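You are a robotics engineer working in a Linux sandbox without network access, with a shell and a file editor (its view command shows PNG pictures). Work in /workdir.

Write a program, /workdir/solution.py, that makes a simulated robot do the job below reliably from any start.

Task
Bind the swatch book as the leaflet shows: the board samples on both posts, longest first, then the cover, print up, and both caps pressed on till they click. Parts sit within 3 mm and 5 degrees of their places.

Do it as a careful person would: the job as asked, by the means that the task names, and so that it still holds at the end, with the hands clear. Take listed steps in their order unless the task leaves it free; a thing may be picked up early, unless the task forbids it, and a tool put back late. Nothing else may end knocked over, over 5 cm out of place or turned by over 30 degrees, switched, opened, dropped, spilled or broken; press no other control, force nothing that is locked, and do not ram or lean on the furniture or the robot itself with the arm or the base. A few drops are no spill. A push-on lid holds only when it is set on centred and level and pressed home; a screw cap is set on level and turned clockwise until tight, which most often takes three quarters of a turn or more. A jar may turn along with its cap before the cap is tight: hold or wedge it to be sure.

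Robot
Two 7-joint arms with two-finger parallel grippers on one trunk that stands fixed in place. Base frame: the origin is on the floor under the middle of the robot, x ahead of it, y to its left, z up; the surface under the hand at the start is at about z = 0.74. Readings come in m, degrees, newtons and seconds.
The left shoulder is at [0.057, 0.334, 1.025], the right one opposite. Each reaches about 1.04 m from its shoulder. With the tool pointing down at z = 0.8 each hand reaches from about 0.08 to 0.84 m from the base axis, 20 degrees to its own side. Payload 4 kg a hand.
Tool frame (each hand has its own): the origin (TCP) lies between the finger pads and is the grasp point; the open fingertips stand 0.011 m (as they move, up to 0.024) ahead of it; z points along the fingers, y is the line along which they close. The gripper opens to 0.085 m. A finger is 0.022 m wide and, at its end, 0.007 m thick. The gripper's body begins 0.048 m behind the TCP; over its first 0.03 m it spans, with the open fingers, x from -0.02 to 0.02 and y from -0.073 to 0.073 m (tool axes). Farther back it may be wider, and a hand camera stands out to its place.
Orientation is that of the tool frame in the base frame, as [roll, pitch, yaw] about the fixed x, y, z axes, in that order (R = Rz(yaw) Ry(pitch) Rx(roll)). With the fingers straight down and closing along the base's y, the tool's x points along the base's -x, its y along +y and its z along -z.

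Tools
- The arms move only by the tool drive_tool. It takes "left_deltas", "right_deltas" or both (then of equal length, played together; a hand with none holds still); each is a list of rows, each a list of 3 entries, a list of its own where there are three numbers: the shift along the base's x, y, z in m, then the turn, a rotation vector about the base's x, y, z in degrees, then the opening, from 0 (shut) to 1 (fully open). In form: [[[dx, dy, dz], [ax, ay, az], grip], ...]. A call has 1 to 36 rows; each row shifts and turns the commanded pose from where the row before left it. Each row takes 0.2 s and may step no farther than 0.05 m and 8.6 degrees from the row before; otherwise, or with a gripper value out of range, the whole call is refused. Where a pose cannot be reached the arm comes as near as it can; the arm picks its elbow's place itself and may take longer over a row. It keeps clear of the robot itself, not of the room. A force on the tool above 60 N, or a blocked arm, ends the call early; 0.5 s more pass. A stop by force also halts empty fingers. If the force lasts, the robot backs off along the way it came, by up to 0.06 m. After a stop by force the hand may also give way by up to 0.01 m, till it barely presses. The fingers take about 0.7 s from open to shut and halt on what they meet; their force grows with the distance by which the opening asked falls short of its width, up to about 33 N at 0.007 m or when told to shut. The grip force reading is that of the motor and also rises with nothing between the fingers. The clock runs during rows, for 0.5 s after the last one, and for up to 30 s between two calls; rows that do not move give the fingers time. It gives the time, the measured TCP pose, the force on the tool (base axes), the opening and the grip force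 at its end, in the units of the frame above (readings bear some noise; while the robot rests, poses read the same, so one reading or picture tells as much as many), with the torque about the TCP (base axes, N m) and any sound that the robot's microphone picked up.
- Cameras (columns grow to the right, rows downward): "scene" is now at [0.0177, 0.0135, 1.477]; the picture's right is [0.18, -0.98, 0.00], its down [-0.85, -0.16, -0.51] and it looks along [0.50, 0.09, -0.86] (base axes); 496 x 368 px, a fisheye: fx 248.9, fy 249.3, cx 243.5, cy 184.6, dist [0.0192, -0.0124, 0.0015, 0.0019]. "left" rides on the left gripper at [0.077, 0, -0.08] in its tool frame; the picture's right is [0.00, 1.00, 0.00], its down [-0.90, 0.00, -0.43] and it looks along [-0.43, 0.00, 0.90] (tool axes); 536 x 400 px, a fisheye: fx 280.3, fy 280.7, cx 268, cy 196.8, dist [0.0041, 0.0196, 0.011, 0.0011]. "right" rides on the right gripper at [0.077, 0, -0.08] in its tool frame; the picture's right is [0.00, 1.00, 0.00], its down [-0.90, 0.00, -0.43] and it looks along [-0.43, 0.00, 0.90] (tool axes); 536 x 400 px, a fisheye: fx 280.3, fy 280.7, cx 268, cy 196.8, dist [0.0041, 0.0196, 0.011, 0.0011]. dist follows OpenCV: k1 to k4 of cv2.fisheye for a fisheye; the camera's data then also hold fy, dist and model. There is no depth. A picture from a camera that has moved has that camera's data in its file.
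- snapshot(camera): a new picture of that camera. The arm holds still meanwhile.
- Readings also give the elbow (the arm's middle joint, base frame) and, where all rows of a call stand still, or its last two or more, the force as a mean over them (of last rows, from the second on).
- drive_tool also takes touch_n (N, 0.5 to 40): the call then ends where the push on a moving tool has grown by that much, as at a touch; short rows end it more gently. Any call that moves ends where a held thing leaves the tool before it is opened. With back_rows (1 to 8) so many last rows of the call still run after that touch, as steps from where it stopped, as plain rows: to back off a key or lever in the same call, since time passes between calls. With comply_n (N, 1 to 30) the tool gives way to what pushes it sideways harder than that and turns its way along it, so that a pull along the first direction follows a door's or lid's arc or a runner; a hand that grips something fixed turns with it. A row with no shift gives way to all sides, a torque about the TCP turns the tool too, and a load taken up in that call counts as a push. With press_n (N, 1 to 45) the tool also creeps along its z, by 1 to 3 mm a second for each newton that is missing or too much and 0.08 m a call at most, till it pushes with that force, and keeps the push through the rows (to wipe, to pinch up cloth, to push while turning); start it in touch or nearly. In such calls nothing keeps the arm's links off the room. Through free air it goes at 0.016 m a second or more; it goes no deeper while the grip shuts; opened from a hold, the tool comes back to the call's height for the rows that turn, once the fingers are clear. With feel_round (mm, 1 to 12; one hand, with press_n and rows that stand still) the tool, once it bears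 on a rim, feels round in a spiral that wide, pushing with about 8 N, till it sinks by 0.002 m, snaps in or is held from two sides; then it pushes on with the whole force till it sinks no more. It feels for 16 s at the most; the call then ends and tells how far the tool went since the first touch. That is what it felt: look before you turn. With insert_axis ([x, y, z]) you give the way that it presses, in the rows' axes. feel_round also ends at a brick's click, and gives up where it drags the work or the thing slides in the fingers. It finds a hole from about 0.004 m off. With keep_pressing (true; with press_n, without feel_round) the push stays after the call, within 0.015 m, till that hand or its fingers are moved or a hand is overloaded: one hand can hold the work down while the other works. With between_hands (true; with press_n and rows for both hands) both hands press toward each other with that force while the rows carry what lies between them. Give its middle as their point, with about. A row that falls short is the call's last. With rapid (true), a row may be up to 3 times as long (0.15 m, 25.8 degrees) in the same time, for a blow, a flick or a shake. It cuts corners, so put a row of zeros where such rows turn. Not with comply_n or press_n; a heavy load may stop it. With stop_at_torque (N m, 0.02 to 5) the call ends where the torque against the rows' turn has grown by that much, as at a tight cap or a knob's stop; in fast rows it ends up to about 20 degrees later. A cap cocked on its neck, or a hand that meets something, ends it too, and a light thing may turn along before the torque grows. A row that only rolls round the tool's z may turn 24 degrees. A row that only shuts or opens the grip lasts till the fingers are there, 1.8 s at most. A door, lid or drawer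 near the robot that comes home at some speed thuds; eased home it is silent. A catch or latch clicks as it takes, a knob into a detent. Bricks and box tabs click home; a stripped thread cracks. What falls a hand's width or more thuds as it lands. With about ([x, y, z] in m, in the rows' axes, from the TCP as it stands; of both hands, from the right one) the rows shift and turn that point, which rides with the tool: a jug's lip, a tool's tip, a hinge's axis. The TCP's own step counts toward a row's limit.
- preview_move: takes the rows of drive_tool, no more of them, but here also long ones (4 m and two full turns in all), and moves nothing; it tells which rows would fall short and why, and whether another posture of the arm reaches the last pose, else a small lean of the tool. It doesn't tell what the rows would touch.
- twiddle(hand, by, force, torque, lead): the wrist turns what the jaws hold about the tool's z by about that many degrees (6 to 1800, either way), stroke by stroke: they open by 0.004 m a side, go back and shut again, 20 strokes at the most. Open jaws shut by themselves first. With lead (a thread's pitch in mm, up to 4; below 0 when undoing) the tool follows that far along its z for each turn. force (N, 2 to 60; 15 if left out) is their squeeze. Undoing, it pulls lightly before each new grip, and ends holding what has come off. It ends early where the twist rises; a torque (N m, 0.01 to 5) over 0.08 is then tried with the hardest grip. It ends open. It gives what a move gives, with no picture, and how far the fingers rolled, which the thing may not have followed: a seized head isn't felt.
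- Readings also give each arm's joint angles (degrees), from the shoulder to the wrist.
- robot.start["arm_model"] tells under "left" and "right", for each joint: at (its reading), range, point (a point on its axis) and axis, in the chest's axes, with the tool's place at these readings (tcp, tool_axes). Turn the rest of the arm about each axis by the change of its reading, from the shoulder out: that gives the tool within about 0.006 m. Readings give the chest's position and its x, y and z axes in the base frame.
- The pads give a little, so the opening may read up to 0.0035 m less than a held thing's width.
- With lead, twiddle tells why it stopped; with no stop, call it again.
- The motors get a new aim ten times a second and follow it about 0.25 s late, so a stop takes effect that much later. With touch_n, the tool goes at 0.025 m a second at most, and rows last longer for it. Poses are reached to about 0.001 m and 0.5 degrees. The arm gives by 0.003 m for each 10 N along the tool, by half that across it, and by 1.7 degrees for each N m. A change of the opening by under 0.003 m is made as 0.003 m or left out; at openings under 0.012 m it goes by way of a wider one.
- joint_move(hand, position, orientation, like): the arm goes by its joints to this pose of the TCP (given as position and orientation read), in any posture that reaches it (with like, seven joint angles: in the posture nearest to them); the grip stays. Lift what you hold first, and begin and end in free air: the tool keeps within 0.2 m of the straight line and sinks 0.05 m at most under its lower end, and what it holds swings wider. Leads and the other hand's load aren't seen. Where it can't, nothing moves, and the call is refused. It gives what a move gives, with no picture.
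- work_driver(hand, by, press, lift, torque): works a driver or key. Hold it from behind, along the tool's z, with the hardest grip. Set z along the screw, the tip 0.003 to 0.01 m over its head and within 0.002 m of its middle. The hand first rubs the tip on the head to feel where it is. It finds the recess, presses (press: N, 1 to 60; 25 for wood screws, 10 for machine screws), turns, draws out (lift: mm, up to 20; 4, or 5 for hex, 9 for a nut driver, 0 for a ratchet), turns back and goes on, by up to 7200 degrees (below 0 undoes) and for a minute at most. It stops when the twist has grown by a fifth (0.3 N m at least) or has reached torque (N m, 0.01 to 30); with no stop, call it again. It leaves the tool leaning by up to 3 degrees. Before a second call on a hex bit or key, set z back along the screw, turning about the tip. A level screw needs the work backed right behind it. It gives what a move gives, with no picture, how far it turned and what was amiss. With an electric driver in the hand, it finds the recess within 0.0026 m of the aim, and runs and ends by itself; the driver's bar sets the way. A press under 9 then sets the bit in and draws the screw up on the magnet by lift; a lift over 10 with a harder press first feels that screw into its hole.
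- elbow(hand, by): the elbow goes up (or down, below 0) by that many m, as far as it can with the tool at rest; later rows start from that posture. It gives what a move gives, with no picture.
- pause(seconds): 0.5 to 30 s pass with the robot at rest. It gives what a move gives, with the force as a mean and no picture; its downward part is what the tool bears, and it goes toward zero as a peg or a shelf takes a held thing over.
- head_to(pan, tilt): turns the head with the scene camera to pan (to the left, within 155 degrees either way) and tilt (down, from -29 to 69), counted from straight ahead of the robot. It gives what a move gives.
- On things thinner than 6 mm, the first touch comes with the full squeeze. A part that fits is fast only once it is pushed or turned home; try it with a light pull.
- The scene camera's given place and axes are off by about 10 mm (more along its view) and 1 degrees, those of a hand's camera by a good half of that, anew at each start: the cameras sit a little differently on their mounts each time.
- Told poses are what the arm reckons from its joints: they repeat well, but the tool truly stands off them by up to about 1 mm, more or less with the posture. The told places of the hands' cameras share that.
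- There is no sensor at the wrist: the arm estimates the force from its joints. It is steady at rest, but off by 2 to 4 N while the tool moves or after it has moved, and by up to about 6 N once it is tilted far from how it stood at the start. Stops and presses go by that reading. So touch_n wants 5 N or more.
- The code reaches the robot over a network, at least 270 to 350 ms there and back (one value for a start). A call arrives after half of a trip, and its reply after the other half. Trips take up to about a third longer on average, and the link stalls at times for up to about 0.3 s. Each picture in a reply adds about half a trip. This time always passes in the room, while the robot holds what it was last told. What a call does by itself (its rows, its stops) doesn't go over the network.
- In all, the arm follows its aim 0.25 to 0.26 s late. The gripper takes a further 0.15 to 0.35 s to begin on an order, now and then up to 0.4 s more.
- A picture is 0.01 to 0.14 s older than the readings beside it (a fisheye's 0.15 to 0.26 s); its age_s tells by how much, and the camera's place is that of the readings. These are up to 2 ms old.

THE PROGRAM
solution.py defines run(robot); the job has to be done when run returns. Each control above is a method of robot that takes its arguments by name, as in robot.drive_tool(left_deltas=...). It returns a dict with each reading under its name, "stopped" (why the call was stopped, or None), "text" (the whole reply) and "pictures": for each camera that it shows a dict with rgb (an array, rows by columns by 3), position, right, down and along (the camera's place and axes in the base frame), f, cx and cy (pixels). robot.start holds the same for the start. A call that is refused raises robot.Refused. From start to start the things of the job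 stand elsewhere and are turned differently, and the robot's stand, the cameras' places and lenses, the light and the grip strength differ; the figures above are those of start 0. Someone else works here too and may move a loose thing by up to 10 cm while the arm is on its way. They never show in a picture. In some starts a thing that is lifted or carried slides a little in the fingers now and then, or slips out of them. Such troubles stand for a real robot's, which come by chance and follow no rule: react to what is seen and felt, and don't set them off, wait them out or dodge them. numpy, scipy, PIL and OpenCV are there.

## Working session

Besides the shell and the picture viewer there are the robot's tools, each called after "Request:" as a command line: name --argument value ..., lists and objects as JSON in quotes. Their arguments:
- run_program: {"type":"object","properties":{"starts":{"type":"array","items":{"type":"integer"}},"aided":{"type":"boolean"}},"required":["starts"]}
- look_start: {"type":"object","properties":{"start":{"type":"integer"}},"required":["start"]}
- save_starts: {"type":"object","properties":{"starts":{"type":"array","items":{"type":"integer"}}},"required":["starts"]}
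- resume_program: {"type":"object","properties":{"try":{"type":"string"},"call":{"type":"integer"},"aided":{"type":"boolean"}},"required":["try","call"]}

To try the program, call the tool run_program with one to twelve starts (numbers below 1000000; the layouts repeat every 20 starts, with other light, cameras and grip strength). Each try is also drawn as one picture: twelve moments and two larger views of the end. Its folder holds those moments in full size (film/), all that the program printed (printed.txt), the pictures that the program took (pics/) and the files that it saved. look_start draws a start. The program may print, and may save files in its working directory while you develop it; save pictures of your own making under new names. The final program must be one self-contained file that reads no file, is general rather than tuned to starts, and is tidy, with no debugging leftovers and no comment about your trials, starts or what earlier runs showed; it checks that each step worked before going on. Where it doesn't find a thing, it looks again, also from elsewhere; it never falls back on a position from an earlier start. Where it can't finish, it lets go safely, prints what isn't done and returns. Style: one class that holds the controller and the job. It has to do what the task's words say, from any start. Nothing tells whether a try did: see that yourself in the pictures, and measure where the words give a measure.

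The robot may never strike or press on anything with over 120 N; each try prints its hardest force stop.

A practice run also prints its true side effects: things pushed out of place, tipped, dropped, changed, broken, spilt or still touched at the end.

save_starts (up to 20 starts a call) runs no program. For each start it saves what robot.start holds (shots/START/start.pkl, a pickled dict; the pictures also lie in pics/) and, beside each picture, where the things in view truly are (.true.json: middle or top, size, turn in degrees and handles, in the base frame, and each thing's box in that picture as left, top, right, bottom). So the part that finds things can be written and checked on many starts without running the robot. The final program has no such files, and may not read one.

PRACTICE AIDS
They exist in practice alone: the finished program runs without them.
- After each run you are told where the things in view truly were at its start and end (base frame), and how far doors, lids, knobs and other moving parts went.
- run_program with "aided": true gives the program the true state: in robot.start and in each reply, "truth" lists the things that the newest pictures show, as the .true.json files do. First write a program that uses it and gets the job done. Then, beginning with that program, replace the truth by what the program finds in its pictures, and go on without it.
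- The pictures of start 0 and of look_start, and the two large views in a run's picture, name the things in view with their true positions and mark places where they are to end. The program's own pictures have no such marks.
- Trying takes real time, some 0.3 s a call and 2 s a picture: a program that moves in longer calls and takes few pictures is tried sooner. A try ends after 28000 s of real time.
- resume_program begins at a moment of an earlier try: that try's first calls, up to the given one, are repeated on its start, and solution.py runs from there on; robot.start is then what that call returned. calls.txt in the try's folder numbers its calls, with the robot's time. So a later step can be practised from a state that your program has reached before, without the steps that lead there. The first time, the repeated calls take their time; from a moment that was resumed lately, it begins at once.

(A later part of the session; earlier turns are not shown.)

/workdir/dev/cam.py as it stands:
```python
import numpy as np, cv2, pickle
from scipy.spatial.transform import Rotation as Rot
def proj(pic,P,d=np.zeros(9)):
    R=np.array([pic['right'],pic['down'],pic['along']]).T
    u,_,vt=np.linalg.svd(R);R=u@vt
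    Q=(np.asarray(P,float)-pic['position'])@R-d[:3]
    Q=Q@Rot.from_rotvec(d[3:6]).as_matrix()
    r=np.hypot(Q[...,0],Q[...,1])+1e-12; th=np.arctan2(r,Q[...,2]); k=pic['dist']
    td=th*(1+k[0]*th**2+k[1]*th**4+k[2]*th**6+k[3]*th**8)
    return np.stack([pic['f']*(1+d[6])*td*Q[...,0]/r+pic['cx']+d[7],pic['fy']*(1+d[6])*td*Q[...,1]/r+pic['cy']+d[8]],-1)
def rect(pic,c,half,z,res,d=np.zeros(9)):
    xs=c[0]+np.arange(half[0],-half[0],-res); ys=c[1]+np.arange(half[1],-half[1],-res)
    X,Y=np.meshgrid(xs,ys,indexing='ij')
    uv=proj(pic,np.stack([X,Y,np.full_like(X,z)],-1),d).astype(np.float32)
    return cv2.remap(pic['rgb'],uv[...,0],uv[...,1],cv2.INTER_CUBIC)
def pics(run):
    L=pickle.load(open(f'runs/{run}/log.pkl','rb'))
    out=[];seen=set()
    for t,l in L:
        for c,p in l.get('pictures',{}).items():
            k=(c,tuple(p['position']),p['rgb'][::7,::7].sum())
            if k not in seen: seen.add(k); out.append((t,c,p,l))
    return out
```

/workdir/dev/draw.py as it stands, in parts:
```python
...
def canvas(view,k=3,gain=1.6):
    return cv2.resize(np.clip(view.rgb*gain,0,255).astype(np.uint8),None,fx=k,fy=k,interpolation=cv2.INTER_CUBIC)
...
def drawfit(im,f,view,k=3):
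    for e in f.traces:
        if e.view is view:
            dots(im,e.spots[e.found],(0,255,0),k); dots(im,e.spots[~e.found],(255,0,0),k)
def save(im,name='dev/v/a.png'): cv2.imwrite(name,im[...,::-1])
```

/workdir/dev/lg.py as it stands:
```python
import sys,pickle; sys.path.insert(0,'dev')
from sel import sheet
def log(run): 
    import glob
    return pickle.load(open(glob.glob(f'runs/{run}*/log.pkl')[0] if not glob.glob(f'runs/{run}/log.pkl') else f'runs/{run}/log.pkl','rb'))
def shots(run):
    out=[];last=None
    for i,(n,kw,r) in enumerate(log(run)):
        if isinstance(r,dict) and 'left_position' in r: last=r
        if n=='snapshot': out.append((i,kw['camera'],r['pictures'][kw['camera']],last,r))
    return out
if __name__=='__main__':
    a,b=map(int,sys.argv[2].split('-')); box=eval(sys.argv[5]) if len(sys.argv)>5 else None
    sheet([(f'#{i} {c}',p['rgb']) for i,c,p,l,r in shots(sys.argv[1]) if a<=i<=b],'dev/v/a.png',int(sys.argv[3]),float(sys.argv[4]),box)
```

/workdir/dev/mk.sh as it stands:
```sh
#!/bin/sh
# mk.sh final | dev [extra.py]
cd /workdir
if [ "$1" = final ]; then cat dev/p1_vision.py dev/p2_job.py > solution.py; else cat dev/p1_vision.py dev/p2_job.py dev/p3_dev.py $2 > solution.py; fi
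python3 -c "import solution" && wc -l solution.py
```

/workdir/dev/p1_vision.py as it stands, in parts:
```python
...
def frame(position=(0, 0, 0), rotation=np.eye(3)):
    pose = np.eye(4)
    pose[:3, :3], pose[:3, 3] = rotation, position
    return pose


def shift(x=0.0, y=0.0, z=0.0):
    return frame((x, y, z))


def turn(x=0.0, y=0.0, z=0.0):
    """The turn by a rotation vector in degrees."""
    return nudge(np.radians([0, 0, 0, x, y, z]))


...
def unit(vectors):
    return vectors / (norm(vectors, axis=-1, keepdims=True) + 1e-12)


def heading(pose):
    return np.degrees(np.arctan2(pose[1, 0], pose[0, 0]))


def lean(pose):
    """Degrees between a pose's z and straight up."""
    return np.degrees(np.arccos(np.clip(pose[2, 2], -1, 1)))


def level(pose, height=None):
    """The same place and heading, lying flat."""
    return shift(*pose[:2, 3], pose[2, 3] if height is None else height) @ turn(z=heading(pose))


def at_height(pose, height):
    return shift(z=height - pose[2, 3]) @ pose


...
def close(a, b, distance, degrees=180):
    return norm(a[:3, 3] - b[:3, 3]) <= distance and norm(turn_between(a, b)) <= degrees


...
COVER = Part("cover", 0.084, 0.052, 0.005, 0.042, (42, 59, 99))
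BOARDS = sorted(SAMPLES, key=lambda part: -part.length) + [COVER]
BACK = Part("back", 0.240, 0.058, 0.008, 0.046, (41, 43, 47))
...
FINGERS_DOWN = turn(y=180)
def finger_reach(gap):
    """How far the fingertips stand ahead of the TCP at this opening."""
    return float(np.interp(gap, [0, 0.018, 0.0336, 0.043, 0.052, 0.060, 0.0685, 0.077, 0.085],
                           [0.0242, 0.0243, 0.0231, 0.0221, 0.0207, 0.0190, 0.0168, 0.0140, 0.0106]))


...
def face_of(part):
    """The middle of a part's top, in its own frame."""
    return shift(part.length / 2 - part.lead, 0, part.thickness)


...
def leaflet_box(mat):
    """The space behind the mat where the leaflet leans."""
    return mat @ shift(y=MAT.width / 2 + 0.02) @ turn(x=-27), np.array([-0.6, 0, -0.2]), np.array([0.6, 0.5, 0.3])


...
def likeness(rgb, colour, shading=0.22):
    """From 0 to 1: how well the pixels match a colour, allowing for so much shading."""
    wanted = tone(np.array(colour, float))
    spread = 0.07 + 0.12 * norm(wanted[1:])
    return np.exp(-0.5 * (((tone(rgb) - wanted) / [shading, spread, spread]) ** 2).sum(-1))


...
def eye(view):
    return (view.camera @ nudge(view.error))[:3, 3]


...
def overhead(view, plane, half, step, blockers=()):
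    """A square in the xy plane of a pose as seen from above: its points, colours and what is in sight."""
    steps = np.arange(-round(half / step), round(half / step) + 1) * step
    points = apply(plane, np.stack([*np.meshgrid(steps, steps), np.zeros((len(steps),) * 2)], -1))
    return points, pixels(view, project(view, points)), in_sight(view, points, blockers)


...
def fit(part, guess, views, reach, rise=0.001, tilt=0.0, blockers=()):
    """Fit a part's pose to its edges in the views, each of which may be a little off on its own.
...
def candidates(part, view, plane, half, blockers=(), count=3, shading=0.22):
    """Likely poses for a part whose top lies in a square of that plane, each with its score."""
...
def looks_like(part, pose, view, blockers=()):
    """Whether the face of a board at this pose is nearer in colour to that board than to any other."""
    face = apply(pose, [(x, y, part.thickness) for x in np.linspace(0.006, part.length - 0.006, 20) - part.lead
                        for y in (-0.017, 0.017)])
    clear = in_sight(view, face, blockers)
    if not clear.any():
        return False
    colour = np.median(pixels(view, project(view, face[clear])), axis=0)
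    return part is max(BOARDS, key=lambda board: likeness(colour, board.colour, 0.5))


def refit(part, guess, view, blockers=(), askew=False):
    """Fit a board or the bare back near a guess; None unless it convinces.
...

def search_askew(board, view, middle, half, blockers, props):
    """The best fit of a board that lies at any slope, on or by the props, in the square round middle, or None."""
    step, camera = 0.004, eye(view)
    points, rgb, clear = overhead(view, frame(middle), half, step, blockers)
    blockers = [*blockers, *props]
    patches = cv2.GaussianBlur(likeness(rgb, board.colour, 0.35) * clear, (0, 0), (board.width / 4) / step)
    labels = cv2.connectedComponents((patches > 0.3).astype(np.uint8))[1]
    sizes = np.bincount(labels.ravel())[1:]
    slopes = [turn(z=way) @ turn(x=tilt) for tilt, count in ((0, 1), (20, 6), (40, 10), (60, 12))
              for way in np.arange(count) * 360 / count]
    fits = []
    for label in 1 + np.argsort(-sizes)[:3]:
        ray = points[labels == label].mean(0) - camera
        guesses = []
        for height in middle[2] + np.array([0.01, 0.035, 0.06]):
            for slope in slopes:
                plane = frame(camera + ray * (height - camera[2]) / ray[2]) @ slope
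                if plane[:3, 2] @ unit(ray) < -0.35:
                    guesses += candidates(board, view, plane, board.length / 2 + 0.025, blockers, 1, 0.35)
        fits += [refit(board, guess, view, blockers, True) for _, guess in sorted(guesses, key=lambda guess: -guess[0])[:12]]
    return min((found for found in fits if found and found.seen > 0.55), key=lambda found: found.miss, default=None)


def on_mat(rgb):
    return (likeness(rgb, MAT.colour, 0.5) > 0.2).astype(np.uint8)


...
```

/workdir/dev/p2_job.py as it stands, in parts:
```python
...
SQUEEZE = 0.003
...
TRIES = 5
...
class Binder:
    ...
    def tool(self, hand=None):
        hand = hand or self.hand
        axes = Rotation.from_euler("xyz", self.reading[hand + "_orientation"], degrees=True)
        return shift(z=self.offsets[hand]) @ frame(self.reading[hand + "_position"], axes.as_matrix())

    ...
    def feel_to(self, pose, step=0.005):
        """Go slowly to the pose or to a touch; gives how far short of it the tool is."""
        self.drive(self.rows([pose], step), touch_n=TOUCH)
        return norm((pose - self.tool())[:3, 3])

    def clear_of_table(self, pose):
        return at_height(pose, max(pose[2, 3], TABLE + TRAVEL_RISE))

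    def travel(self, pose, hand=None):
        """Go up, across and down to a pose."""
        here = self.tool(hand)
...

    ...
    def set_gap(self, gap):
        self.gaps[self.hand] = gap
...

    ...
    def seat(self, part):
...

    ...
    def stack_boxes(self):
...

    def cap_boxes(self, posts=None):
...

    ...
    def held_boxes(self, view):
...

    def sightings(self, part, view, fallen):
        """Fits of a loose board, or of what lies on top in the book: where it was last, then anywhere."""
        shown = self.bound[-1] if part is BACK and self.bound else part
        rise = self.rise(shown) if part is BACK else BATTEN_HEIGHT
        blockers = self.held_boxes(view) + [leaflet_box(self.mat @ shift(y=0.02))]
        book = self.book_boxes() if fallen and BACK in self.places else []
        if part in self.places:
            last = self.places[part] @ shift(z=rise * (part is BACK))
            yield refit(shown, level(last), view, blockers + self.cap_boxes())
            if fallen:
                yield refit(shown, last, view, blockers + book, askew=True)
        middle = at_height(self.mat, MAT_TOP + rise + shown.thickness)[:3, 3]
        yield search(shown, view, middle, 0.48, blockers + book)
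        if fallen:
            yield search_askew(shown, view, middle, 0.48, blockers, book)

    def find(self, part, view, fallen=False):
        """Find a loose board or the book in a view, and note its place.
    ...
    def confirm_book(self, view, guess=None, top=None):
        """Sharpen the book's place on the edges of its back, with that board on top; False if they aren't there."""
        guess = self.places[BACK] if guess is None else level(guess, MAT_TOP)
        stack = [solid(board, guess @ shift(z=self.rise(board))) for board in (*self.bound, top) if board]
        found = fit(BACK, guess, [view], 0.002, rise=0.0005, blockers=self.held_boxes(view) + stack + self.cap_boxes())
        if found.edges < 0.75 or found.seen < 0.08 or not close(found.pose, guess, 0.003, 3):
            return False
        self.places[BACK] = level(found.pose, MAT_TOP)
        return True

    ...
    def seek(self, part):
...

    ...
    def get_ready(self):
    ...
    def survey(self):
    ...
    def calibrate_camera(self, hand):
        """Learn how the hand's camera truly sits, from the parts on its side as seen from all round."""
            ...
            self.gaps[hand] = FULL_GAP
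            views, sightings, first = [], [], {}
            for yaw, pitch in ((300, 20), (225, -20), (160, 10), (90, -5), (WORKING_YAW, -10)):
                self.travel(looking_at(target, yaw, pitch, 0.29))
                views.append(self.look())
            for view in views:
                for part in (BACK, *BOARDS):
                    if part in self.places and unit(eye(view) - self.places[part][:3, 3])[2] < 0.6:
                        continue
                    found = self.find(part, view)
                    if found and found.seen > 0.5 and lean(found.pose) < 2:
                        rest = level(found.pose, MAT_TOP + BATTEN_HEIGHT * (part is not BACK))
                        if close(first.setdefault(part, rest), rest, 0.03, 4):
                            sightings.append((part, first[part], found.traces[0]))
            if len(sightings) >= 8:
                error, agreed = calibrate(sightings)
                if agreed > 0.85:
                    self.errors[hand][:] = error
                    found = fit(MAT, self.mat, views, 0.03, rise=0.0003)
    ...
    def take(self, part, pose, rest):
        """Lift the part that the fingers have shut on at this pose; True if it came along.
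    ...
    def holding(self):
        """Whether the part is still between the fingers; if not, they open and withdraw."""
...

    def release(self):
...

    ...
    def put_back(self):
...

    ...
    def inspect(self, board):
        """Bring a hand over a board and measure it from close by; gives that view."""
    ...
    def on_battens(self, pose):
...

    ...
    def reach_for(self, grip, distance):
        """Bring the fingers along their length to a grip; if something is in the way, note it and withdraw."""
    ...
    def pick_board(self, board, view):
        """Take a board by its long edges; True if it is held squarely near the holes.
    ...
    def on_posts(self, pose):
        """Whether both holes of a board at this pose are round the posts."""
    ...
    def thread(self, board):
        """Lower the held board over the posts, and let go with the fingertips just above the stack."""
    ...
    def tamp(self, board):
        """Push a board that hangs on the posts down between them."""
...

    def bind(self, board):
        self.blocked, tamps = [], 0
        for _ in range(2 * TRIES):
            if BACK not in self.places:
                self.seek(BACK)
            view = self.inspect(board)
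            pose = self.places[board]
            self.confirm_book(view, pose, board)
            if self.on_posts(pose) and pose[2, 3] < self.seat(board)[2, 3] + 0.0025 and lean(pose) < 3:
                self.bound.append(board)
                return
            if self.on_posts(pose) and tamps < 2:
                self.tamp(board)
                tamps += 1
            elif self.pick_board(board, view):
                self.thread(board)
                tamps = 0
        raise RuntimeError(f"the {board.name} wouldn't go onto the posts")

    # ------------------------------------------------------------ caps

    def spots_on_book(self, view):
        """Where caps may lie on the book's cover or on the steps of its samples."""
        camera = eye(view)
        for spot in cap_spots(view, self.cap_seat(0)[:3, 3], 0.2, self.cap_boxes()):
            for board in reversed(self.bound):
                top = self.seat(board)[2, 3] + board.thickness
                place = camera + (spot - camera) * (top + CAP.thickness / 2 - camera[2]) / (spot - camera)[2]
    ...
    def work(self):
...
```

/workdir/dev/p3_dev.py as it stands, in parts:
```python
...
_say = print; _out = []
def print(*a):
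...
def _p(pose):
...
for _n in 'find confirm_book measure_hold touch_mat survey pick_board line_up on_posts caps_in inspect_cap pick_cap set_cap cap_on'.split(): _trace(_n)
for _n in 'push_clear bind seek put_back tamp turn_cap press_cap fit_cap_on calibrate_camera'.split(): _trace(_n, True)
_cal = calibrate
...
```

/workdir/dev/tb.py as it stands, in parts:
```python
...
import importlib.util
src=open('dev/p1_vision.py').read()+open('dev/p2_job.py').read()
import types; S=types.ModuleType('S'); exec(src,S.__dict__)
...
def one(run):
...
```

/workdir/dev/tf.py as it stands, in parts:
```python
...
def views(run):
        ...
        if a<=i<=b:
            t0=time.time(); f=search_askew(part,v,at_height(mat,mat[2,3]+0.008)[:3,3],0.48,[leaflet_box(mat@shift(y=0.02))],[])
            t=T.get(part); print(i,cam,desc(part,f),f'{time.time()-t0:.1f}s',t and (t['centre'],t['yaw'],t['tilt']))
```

```bash
cd /workdir; cat > dev/t.py <<'E'
import sys; sys.path.insert(0,'dev')
import tb; from tb import *
import draw
ims=[]
def EV(b,v):
    f=b.find(BACK,v); a=b.places[BACK].copy()
    stack=b.stack_boxes()
    f=fit(BACK,a,[v],0.004,rise=0.0005,blockers=b.held_boxes(v)+stack+b.cap_boxes())
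    print(len(b.bound),(f.pose-a)[:3,3]*1e3,f'e{f.edges:.2f} s{f.seen:.2f}', 'side',np.sign((eye(v)-a[:3,3])[0]))
    if f.edges<0.75 and len(ims)<2:
        im=draw.canvas(v,2); draw.drawfit(im,f,v,2); ims.append(im)
    return True,a,True,a
tb.EVAL=EV
one('010_start40'); one('010_start33')
draw.save(np.hstack(ims))
E
python3 dev/t.py
```

```text
0 [ 0.1 -0.2 -0.5] e0.98 s0.46 side -1.0
1 [ 0.   0.7 -0. ] e0.69 s0.21 side 1.0
2 [ 0.8 -0.6  0. ] e0.98 s0.22 side -1.0
3 [-1.2 -0.8  0. ] e0.61 s0.22 side 1.0
4 [-0.2 -0.4 -0. ] e1.00 s0.22 side -1.0
5 [ 1.6 -0.3  0. ] e0.83 s0.22 side -1.0
6 [ 0.7 -0.1  0. ] e0.92 s0.25 side -1.0
7 [0.5 0.2 0. ] e0.86 s0.31 side -1.0
7 [0.5 0.1 0. ] e0.91 s0.31 side -1.0
0 [ 0.2 -0.3 -0.6] e0.94 s0.48 side -1.0
0 [ 0.2 -0.4 -0.7] e0.99 s0.42 side -1.0
1 [-0.9  0.2  0. ] e0.64 s0.21 side 1.0
2 [-0.3  0.5 -0. ] e0.93 s0.21 side -1.0
3 [-0.4 -1.2  0. ] e0.62 s0.21 side 1.0
4 [ 0.8 -1.2  0. ] e0.93 s0.21 side -1.0
5 [0.3 0.3 0. ] e0.98 s0.21 side -1.0
6 [ 0.9 -0.6  0. ] e0.92 s0.24 side -1.0
7 [ 1.1 -0.8  0. ] e0.98 s0.31 side -1.0
7 [ 1.1 -0.9  0. ] e0.98 s0.31 side -1.0
```

View /workdir/dev/v/a.png

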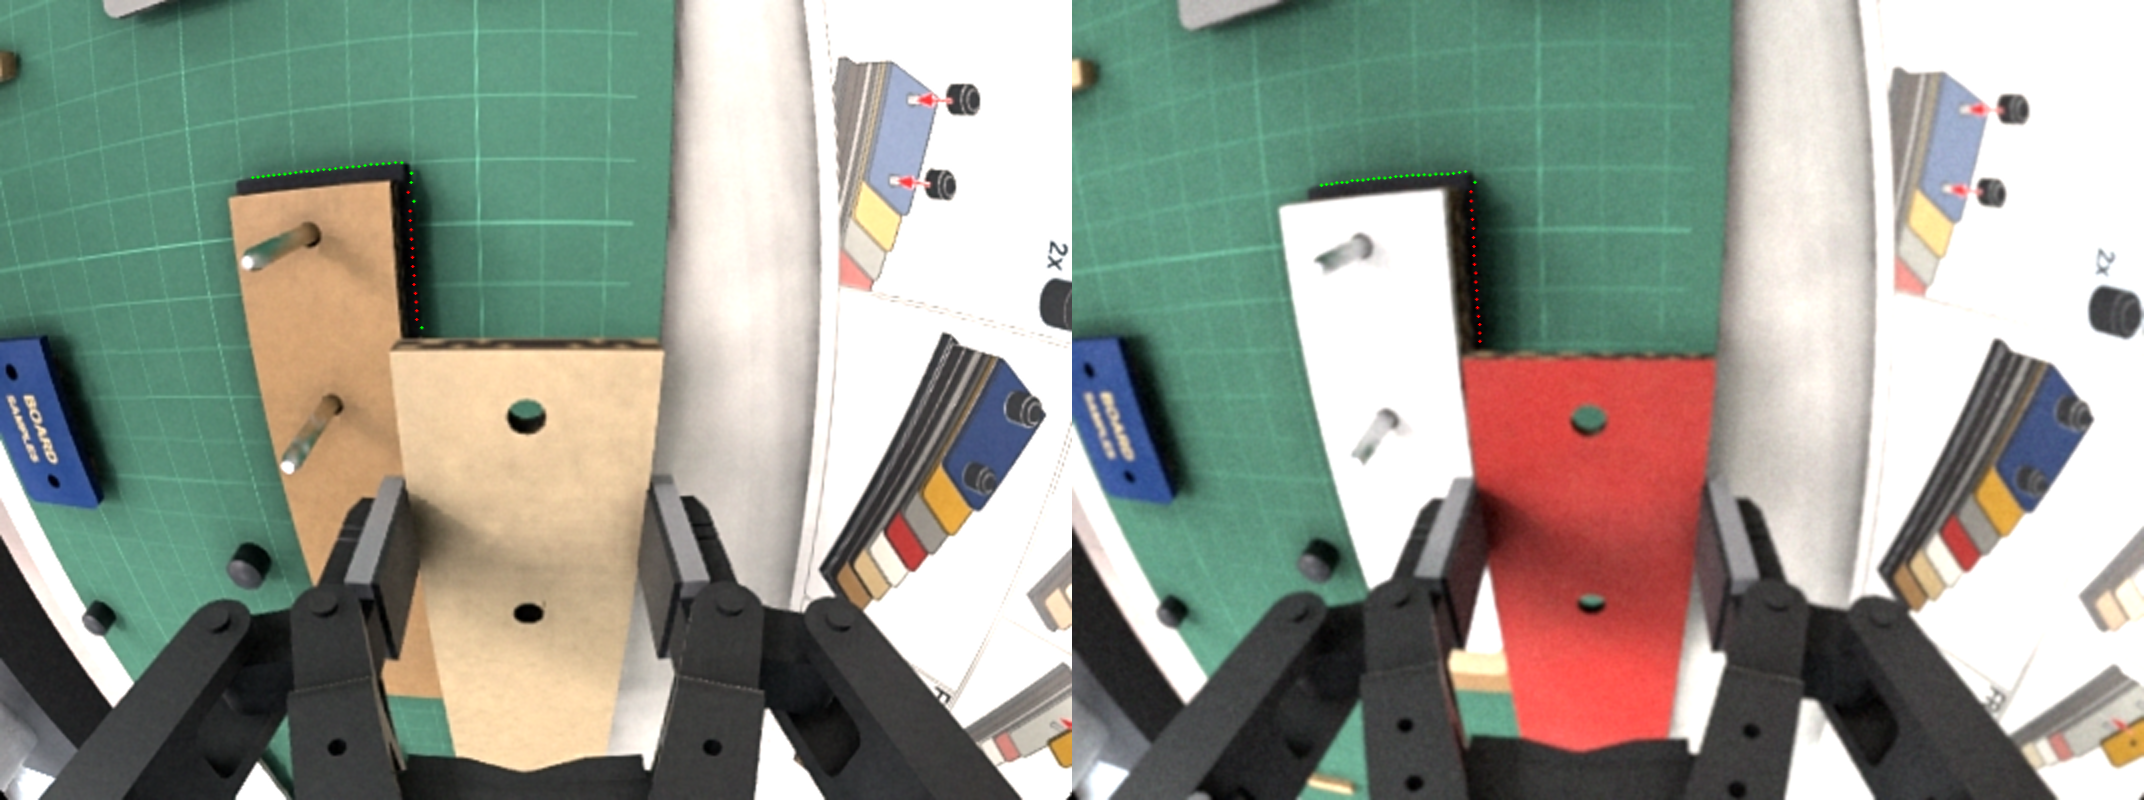

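```bash
cd /workdir; python3 - <<'E'
s=open('dev/p2_job.py').read()
s=s.replace("fit(BACK, guess, [view], 0.002, rise=0.0005","fit(BACK, guess, [view], 0.003, rise=0.0005").replace("not close(found.pose, guess, 0.003, 3)","not close(found.pose, guess, 0.0045, 3)")
s=s.replace('''                continue
            hover = ''','''                continue
            self.confirm_book(view)
            hover = ''')
open('dev/p2_job.py','w').write(s)
E
python3 dev/tb.py 010 016;  cat > dev/t.py <<'E'
import sys; sys.path.insert(0,'dev')
from tf import *
import p1_vision as P
run=sys.argv[1]; n=int(sys.argv[2]); part=BOARDS[int(sys.argv[3])]
for i,cam,v,T,mat in views(run):
    if i!=n: continue
    points, rgb, clear = overhead(v, at_height(mat,0.76), 0.48, 0.004)
    patches = cv2.GaussianBlur(likeness(rgb, part.colour, 0.35) * clear, (0, 0), (part.width / 4) / 0.004); print(patches.max())
E
python3 dev/t.py 016_start41 241 3
```

```text
0 19 found 19 [0.7 1.  1.1] confirmed 19 [0.4 0.7 0.8] []
1 18 found 18 [0.7 1.4 1.7] confirmed 1 [0.7 1.4 1.7] []
2 22 found 22 [0.6 1.  1.2] confirmed 22 [0.3 0.5 0.7] []
3 20 found 20 [0.9 1.9 2.1] confirmed 3 [0.9 1.9 2.1] []
4 17 found 17 [0.9 1.5 1.9] confirmed 17 [0.4 0.8 0.9] []
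5 30 found 30 [1.  3.  3.8] confirmed 28 [0.2 0.5 3.6] [('016_start43', 349)]
6 19 found 19 [1.  1.4 1.4] confirmed 19 [0.2 0.4 0.6] []
7 32 found 32 [0.7 1.5 2.1] confirmed 29 [0.6 0.9 1.1] []
0.2796179334650962
```

```bash
cd /workdir; python3 - <<'E'
p=open('dev/p1_vision.py').read()
i=p.index("def search_askew("); j=p.index("def on_mat(")
p=p[:i]+'''def patches(board, view, middle, half, blockers):
    """The middles of the largest patches of a board's colour in the square round middle: clear ones, then faint ones."""
    step = 0.004
    points, rgb, clear = overhead(view, frame(middle), half, step, blockers)
    match = cv2.GaussianBlur(likeness(rgb, board.colour, 0.35) * clear, (0, 0), (board.width / 4) / step)
    for least in (0.3, 0.12):
        labels = cv2.connectedComponents((match > least).astype(np.uint8))[1]
        for label in 1 + np.argsort(-np.bincount(labels.ravel())[1:])[:3]:
            yield points[labels == label].mean(0)


def search_askew(board, view, middle, half, blockers, props):
    """Fits of a board that lies at any slope, on or by the props, in the square round middle."""
    camera = eye(view)
    slopes = [turn(z=way) @ turn(x=tilt) for tilt, count in ((0, 1), (20, 6), (40, 10), (60, 12))
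              for way in np.arange(count) * 360 / count]
    for patch in patches(board, view, middle, half, blockers):
        ray, guesses = patch - camera, []
        for height, slope in product(middle[2] + np.array([0.01, 0.035, 0.06]), slopes):
            plane = frame(camera + ray * (height - camera[2]) / ray[2]) @ slope
            if plane[:3, 2] @ unit(ray) < -0.35:
                guesses += candidates(board, view, plane, board.length / 2 + 0.025, blockers + props, 1, 0.35)
        guesses.sort(key=lambda guess: -guess[0])
        fits = [refit(board, guess, view, blockers + props, askew=True) for _, guess in guesses[:12]]
        yield min((found for found in fits if found and found.seen > 0.55), key=lambda found: found.miss, default=None)


'''+p[j:]
open('dev/p1_vision.py','w').write(p)
s=open('dev/p2_job.py').read()
s=s.replace("yield search_askew(","yield from search_askew(")
open('dev/p2_job.py','w').write(s)
t=open('dev/tf.py').read()
t=t.replace("f=search_askew(part,v,at_height(mat,mat[2,3]+0.008)[:3,3],0.48,[leaflet_box(mat@shift(y=0.02))],[])","f=min(filter(None,search_askew(part,v,at_height(mat,0.76)[:3,3],0.48,[leaflet_box(mat@shift(y=0.02))],[])),key=lambda f:f.miss,default=None)")
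open('dev/tf.py','w').write(t)
E
python3 dev/tf.py 016_start41 241-259 3; python3 dev/lg.py 016_start41 251-259 4 0.9
```

```text
241 right [482.7  23.2 767.8] h-90 l56.8 roll-57 e0.95 r0.78 s1.00 m0.23 2.0s ([0.482, 0.024, 0.771], -89.0, 56)
243 right None 0.1s ([0.482, 0.024, 0.771], -89.0, 56)
246 left None 0.1s ([0.482, 0.024, 0.771], -89.0, 56)
249 right None 0.1s ([0.482, 0.024, 0.771], -89.0, 56)
251 right [482.7  23.9 770.2] h-89 l56.9 roll-57 e0.84 r1.00 s1.00 m0.29 2.1s ([0.482, 0.024, 0.771], -89.0, 56)
254 left None 1.8s ([0.482, 0.024, 0.771], -89.0, 56)
257 right [481.3  28.8 768.4] h-90 l53.8 roll-54 e0.87 r0.90 s1.00 m0.25 1.6s ([0.482, 0.024, 0.771], -89.0, 56)
259 scene None 0.0s ([0.482, 0.024, 0.771], -89.0, 56)
```

View /workdir/dev/v/a.png

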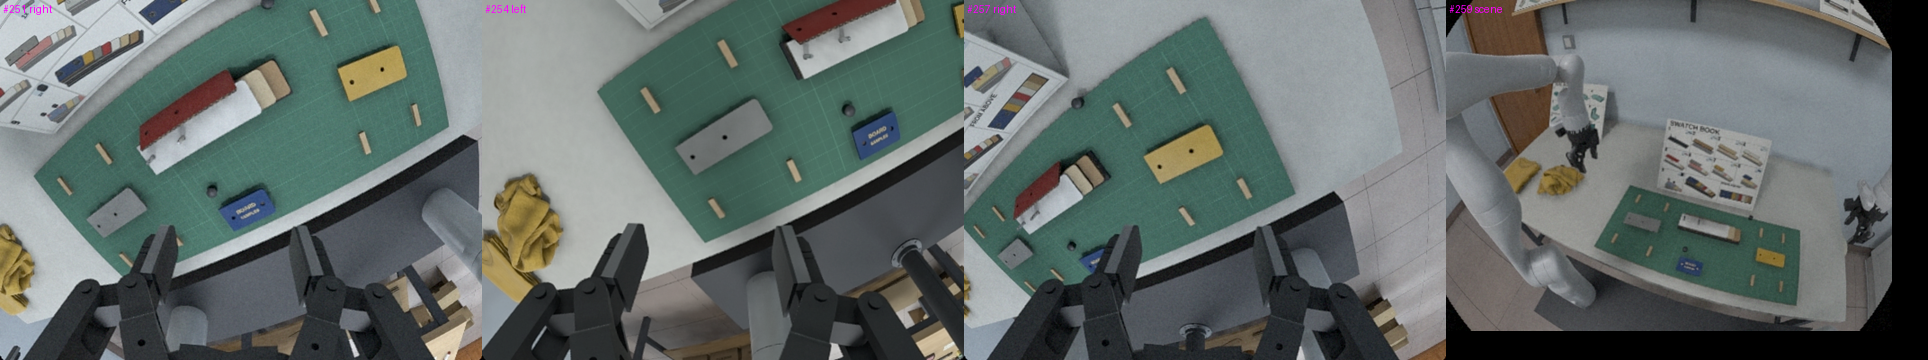

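```bash
cd /workdir; python3 - <<'E'
p=open('dev/p1_vision.py').read()
a='''    return part is max(BOARDS, key=lambda board: likeness(colour, board.colour, 0.5))
'''
assert a in p
p=p.replace(a,'''    return any(part is max(BOARDS, key=lambda board: likeness(colour * gain, board.colour, 0.5))
               for gain in (1, 1 + lean(pose) / 90))


def print_showing(pose, view):
    """Whether the cover's upper face, between its holes, bears the yellow lettering."""
    _, rgb, clear = overhead(view, pose @ face_of(COVER), 0.02, 0.0005)
    return not clear.any() or np.mean(rgb[clear][:, 0] > rgb[clear][:, 2]) > 0.02
''')
p=p.replace('''    """Whether the face of a board at this pose is nearer in colour to that board than to any other."""''','''    """Whether the face at this pose is nearer in colour to that board than to any other; a sloping one may be in shade."""''')
open('dev/p1_vision.py','w').write(p)
E
cat > dev/t.py <<'E'
import sys,glob,os; sys.path.insert(0,'dev')
from tf import *
for d in sorted(glob.glob('runs/01[06]*')):
    run=os.path.basename(d); out=[]
    for i,cam,v,T,mat in views(run):
        t=T.get(COVER)
        if cam=='scene' or not t or t['tilt']>2: continue
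        c=np.array(t['centre'])
        if not(norm((c-v.tool[:3,3])[:2])<0.015 and 0.04<v.tool[2,3]-c[2]<0.1): continue
        f=refit(COVER,frame(c)@turn(z=t['yaw'])@shift(z=-0.0025),v)
        if f:
            _, rgb, clear = overhead(v, f.pose @ face_of(COVER), 0.02, 0.0005)
            out.append(round(np.mean(rgb[clear][:, 0] > rgb[clear][:, 2]),3))
    print(run,*out)
E
python3 dev/t.py; ls shots | tr '\n' ' '; python3 - <<'E'
import sys,json,glob; sys.path.insert(0,'dev')
import numpy as np, cv2
ims=[]
for s in range(20):
    f=glob.glob(f'shots/{s}/pics/*scene.true.json')[0]; T=json.load(open(f)); T=T if isinstance(T,list) else T.get('things',T)
    t=[t for t in T if 'cover' in t['name']][0]; b=[v for k,v in t.items() if 'box' in k][0]
    im=cv2.imread(f.replace('.true.json','.png')); cx,cy=int((b[0]+b[2])/2),int((b[1]+b[3])/2)
    ims.append(cv2.resize(im[cy-20:cy+20,cx-25:cx+25],None,fx=3,fy=3,interpolation=cv2.INTER_CUBIC))
cv2.imwrite('dev/v/a.png',np.vstack([np.hstack(ims[:10]),np.hstack(ims[10:])]))
E
```

```text
010_start25 0.2 0.203 0.194
010_start29 0.226 0.218
010_start32 0.221 0.215
010_start33 0.213 0.218 0.212 0.207 0.215
010_start34 0.202 0.185
010_start35 0.198 0.199 0.192
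010_start36 0.19 0.183
010_start37 0.194 0.183
010_start38 0.197
010_start39 0.191 0.198 0.192
010_start40 0.231 0.231 0.224
010_start46 0.209 0.199
016_start41
016_start42 0.212 0.208 0.202
016_start43 0.196 0.223 0.21
016_start44 0.206
0 1 10 11 12 13 14 15 16 17 18 19 2 3 4 5 6 7 8 9 
```

View /workdir/dev/v/a.png

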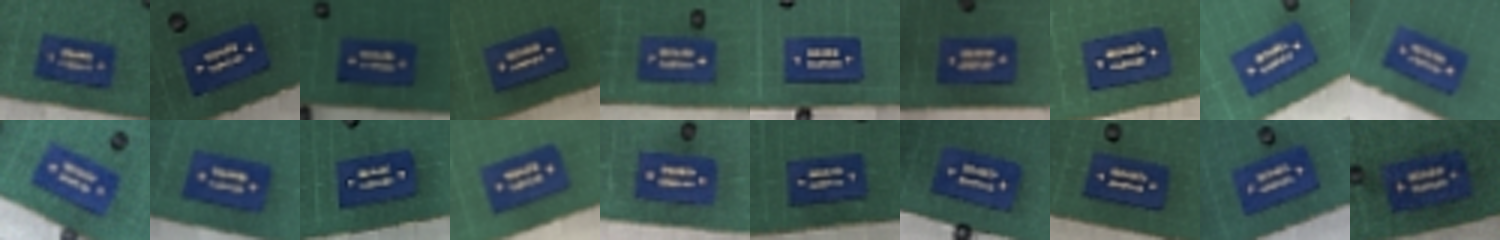

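```bash
cd /workdir; python3 - <<'E'
p=open('dev/p1_vision.py').read()
p=p.replace("rgb[clear][:, 2]) > 0.02","rgb[clear][:, 2]) > 0.06")
open('dev/p1_vision.py','w').write(p)
s=open('dev/p2_job.py').read()
i=s.index("    def bind(self"); j=s.index("    # ------------------------------------------------------------ caps")
s=s[:i]+'''    def turn_cover_over(self, view):
        """Take the cover off its battens with the tool leaning far back, tip it past upright and let it topple."""
        pose = self.places[COVER]
        if not self.on_battens(pose):
            if self.pick_board(COVER, view):
                self.put_back()
            return
        middle = level(self.homes[COVER], pose[2, 3] + COVER.thickness / 2)
        middle[:2, 3] = pose[:2, 3]
        middle = middle @ turn(z=(heading(pose) - heading(middle) + 90) % 180 - 90) @ FINGERS_DOWN
        grip, standing = (shift(z=rise) @ middle @ turn(y=pitch) @ shift(z=0.003 - finger_reach(COVER.width))
                          for rise, pitch in ((0.003, 55), (COVER.length / 2, -50)))
        if self.reach_for(grip, 0.035):
            self.set_gap(COVER.width - SQUEEZE)
            if self.take(COVER, pose, self.tool()) and self.travel(self.clear_of_table(standing)) and self.holding():
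                self.feel_to(standing)
                self.release()

    def bind(self, board):
        self.blocked, tamps = [], 0
        for _ in range(3 * TRIES):
            if BACK not in self.places:
                self.seek(BACK)
            view = self.inspect(board)
            pose = self.places[board]
            self.confirm_book(view, pose, board)
            threaded, raised = self.on_posts(pose), (pose - self.seat(board))[2, 3]
            if board is COVER and not print_showing(pose, view):
                self.turn_cover_over(view)
            elif threaded and raised < -0.005:
                self.seek(BACK)
            elif threaded and raised < 0.0025 and lean(pose) < 3:
                self.bound.append(board)
                return
            elif threaded and tamps < 2:
                self.tamp(board)
                tamps += 1
            elif self.pick_board(board, view):
                self.thread(board)
                tamps = 0
        raise RuntimeError(f"the {board.name} wouldn't go onto the posts")

'''+s[j:]
open('dev/p2_job.py','w').write(s)
d=open('dev/p3_dev.py').read().replace("'push_clear bind","'turn_cover_over push_clear bind")
open('dev/p3_dev.py','w').write(d)
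E
cat > dev/x2.py <<'E'
def main(b):
    b.get_ready(); b.survey(); b.calibrate_camera('right'); b.homes=dict(b.places)
    b.hand='right'
    for k in range(4):
        v=b.inspect(COVER); _say(k,_p(b.places[COVER]),print_showing(b.places[COVER],v))
        b.turn_cover_over(v)
    v=b.inspect(COVER); _say(_p(b.places[COVER]),print_showing(b.places[COVER],v))
E
sh dev/mk.sh dev dev/x2.py
```

```text
1586 solution.py
```

Request:
run_program --starts '[0,2]' --aided true

```text
start 0: the program ran to its end; ended at 167 s after 79 calls; force stops 0; side effects: none; picture: runs/017_start0/film.png
truly, at the start (base frame, m): honeycomb board sample middle [0.397, 0.25, 0.761], turned -88.0 degrees; double wall board sample middle [0.597, 0.25, 0.759], turned -92.0 degrees; foam board sample middle [0.397, -0.25, 0.758], turned -89.0 degrees; red flute board sample middle [0.597, -0.25, 0.758], turned -91.0 degrees; grey chip board sample middle [0.497, 0.25, 0.758], turned -87.0 degrees; gold foil board sample middle [0.497, -0.25, 0.758], turned -93.0 degrees; swatch book cover middle [0.387, 0.03, 0.758], turned -90.0 degrees; post cap middle [0.484, -0.043, 0.755], turned -152.0 degrees; post cap middle [0.355, -0.103, 0.755], turned -170.0 degrees; swatch book back middle [0.547, 0.0, 0.777], turned -90.0 degrees; swatch work board middle [0.497, 0.0, 0.748], turned -90.0 degrees; swatch book leaflet middle [0.827, -0.001, 0.873], turned -81.0 degrees
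truly, at the end (base frame, m): honeycomb board sample middle [0.397, 0.25, 0.761], turned -88.0 degrees; double wall board sample middle [0.597, 0.25, 0.759], turned -92.0 degrees; foam board sample middle [0.397, -0.25, 0.758], turned -89.0 degrees; red flute board sample middle [0.597, -0.25, 0.758], turned -91.0 degrees; grey chip board sample middle [0.497, 0.25, 0.758], turned -87.0 degrees; gold foil board sample middle [0.497, -0.25, 0.758], turned -93.0 degrees; swatch book cover middle [0.383, 0.069, 0.757], turned 89.0 degrees; post cap middle [0.484, -0.043, 0.755], turned -152.0 degrees; post cap middle [0.355, -0.103, 0.755], turned -170.0 degrees; swatch work board middle [0.497, 0.0, 0.748], turned -90.0 degrees; swatch book back middle [0.547, 0.0, 0.777], turned -90.0 degrees; yellow t-shirt middle [0.551, 0.709, 0.77], its own corners (two of the hem, then the upper outer ends) [[0.521, 0.697, 0.751], [0.546, 0.692, 0.741], [0.611, 0.624, 0.741], [0.527, 0.81, 0.742]], the middle of its top edge [0.597, 0.727, 0.742], 22% lying open; swatch book leaflet middle [0.827, -0.001, 0.873], turned -81.0 degrees
0 [387.0, 29.6, 756.5] h-90.1 l0.5 True
1 [381.4, 59.5, 756.6] h94.6 l9.7 False
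2 [382.7, 37.5, 756.0] h-90.4 l0.5 False
3 [383.4, 69.0, 754.7] h89.3 l8.6 True
Traceback (most recent call last):
  File "solution.py", line 1576, in run
    try: main(b)
         ~~~~^^^
  File "solution.py", line 1585, in main
    b.turn_cover_over(v)
    ~~~~~~~~~~~~~~~~~^^^
  File "solution.py", line 1559, in g
    r = f(self, *a, **k)
  File "solution.py", line 1237, in turn_cover_over
    if self.pick_board(COVER, view):
       ~~~~~~~~~~~~~~~^^^^^^^^^^^^^
  File "solution.py", line 1559, in g
    r = f(self, *a, **k)
  File "solution.py", line 1149, in pick_board
    self.push_clear(board, caps)
    ~~~~~~~~~~~~~~~^^^^^^^^^^^^^
  File "solution.py", line 1559, in g
    r = f(self, *a, **k)
  File "solution.py", line 1200, in push_clear
    raise RuntimeError(f"the {board.name} lies where the fingers can't take it")
RuntimeError: the cover lies where the fingers can't take it

start 2: the program ran to its end; ended at 146 s after 62 calls; force stops 0; side effects: none; picture: runs/017_start2/film.png
truly, at the start (base frame, m): honeycomb board sample middle [0.397, 0.25, 0.761], turned -88.0 degrees; double wall board sample middle [0.597, 0.25, 0.759], turned -92.0 degrees; foam board sample middle [0.397, -0.25, 0.758], turned -89.0 degrees; red flute board sample middle [0.597, -0.25, 0.758], turned -91.0 degrees; grey chip board sample middle [0.497, 0.25, 0.758], turned -87.0 degrees; gold foil board sample middle [0.497, -0.25, 0.758], turned -93.0 degrees; swatch book cover middle [0.387, 0.03, 0.758], turned -90.0 degrees; post cap middle [0.451, 0.098, 0.755], turned -57.0 degrees; post cap middle [0.323, 0.104, 0.747], turned -109.0 degrees; swatch work board middle [0.497, 0.0, 0.748], turned -90.0 degrees; swatch book back middle [0.547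, 0.0, 0.777], turned -90.0 degrees; swatch book leaflet middle [0.812, 0.107, 0.873], turned -89.0 degrees
truly, at the end (base frame, m): honeycomb board sample middle [0.397, 0.25, 0.761], turned -88.0 degrees; double wall board sample middle [0.597, 0.25, 0.759], turned -92.0 degrees; foam board sample middle [0.397, -0.25, 0.758], turned -89.0 degrees; red flute board sample middle [0.597, -0.25, 0.758], turned -91.0 degrees; grey chip board sample middle [0.497, 0.25, 0.758], turned -87.0 degrees; gold foil board sample middle [0.497, -0.25, 0.758], turned -93.0 degrees; swatch book cover middle [0.385, 0.081, 0.756], turned -92.0 degrees; post cap middle [0.451, 0.098, 0.755], turned -57.0 degrees; post cap middle [0.323, 0.104, 0.747], turned -109.0 degrees; swatch work board middle [0.497, 0.0, 0.748], turned -90.0 degrees; swatch book back middle [0.547, 0.0, 0.777], turned -90.0 degrees; yellow t-shirt middle [0.552, 0.709, 0.77], its own corners (two of the hem, then the upper outer ends) [[0.521, 0.696, 0.751], [0.546, 0.692, 0.741], [0.611, 0.624, 0.741], [0.528, 0.809, 0.742]], the middle of its top edge [0.597, 0.726, 0.742], 22% lying open; swatch book leaflet middle [0.812, 0.107, 0.873], turned -89.0 degrees
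0 [387.4, 29.0, 755.6] h-89.8 l0.4 True
1 [381.1, 59.0, 756.0] h93.5 l1.3 False
2 [385.7, 79.3, 754.1] h88.4 l5.7 True
Traceback (most recent call last):
  File "solution.py", line 1576, in run
    try: main(b)
         ~~~~^^^
  File "solution.py", line 1585, in main
    b.turn_cover_over(v)
    ~~~~~~~~~~~~~~~~~^^^
  File "solution.py", line 1559, in g
    r = f(self, *a, **k)
  File "solution.py", line 1237, in turn_cover_over
    if self.pick_board(COVER, view):
       ~~~~~~~~~~~~~~~^^^^^^^^^^^^^
  File "solution.py", line 1559, in g
    r = f(self, *a, **k)
  File "solution.py", line 1149, in pick_board
    self.push_clear(board, caps)
    ~~~~~~~~~~~~~~~^^^^^^^^^^^^^
  File "solution.py", line 1559, in g
    r = f(self, *a, **k)
  File "solution.py", line 1200, in push_clear
    raise RuntimeError(f"the {board.name} lies where the fingers can't take it")
RuntimeError: the cover lies where the fingers can't take it
```

```bash
cd /workdir; python3 - <<'E'
s=open('dev/p2_job.py').read()
i=s.index("        middle = level(self.homes[COVER]"); j=s.index("        grip, standing")
s=s[:i]+"        middle = level(pose) @ shift(z=COVER.thickness / 2) @ turn(z=180 * (pose[:3, 0] @ self.mat[:3, 0] < 0)) @ FINGERS_DOWN\n"+s[j:]
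open('dev/p2_job.py','w').write(s)
E
cat > dev/mv.py <<'E'
# things seem to have been moved: the belief is shifted by up to 10 cm
def _off():
    a=_rng.uniform(0,6.28); d=_rng.uniform(0.02,0.1); return np.array([d*np.cos(a),d*np.sin(a),0])
def _jolt(b,part):
    p=b.places[part]; b.places[part]=frame(_off())@p@turn(z=_rng.uniform(-25,25)); print(f'!! MOVED {part.name} {_p(b.places[part])}')
_seen=set()
_i,_l,_c,_o=Binder.inspect,Binder.line_up,Binder.inspect_cap,Binder.cap_on
def _once(k,p):
    if k in _seen: return False
    _seen.add(k); return _rng.random()<p
def inspect(b,board):
    if board in b.places and _once(board,0.8): _jolt(b,board)
    return _i(b,board)
def line_up(b,above):
    if _once((len(b.bound),len(b.capped)),0.7): _jolt(b,BACK)
    return _l(b,above)
def inspect_cap(b,place):
    if _once(('c',len(b.capped)),1): place=place+_off(); print('!! MOVED cap')
    return _c(b,place)
def cap_on(b,post):
    if _once(('o',len(b.capped)),0.6): _jolt(b,BACK)
    return _o(b,post)
Binder.inspect,Binder.line_up,Binder.inspect_cap,Binder.cap_on=inspect,line_up,inspect_cap,cap_on
def main(b):
    global _rng
    _rng = np.random.default_rng(int(b.robot.start['pictures']['scene']['rgb'].sum()))
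    b.work()
E
sh dev/mk.sh dev dev/mv.py
```

```text
1604 solution.py
```

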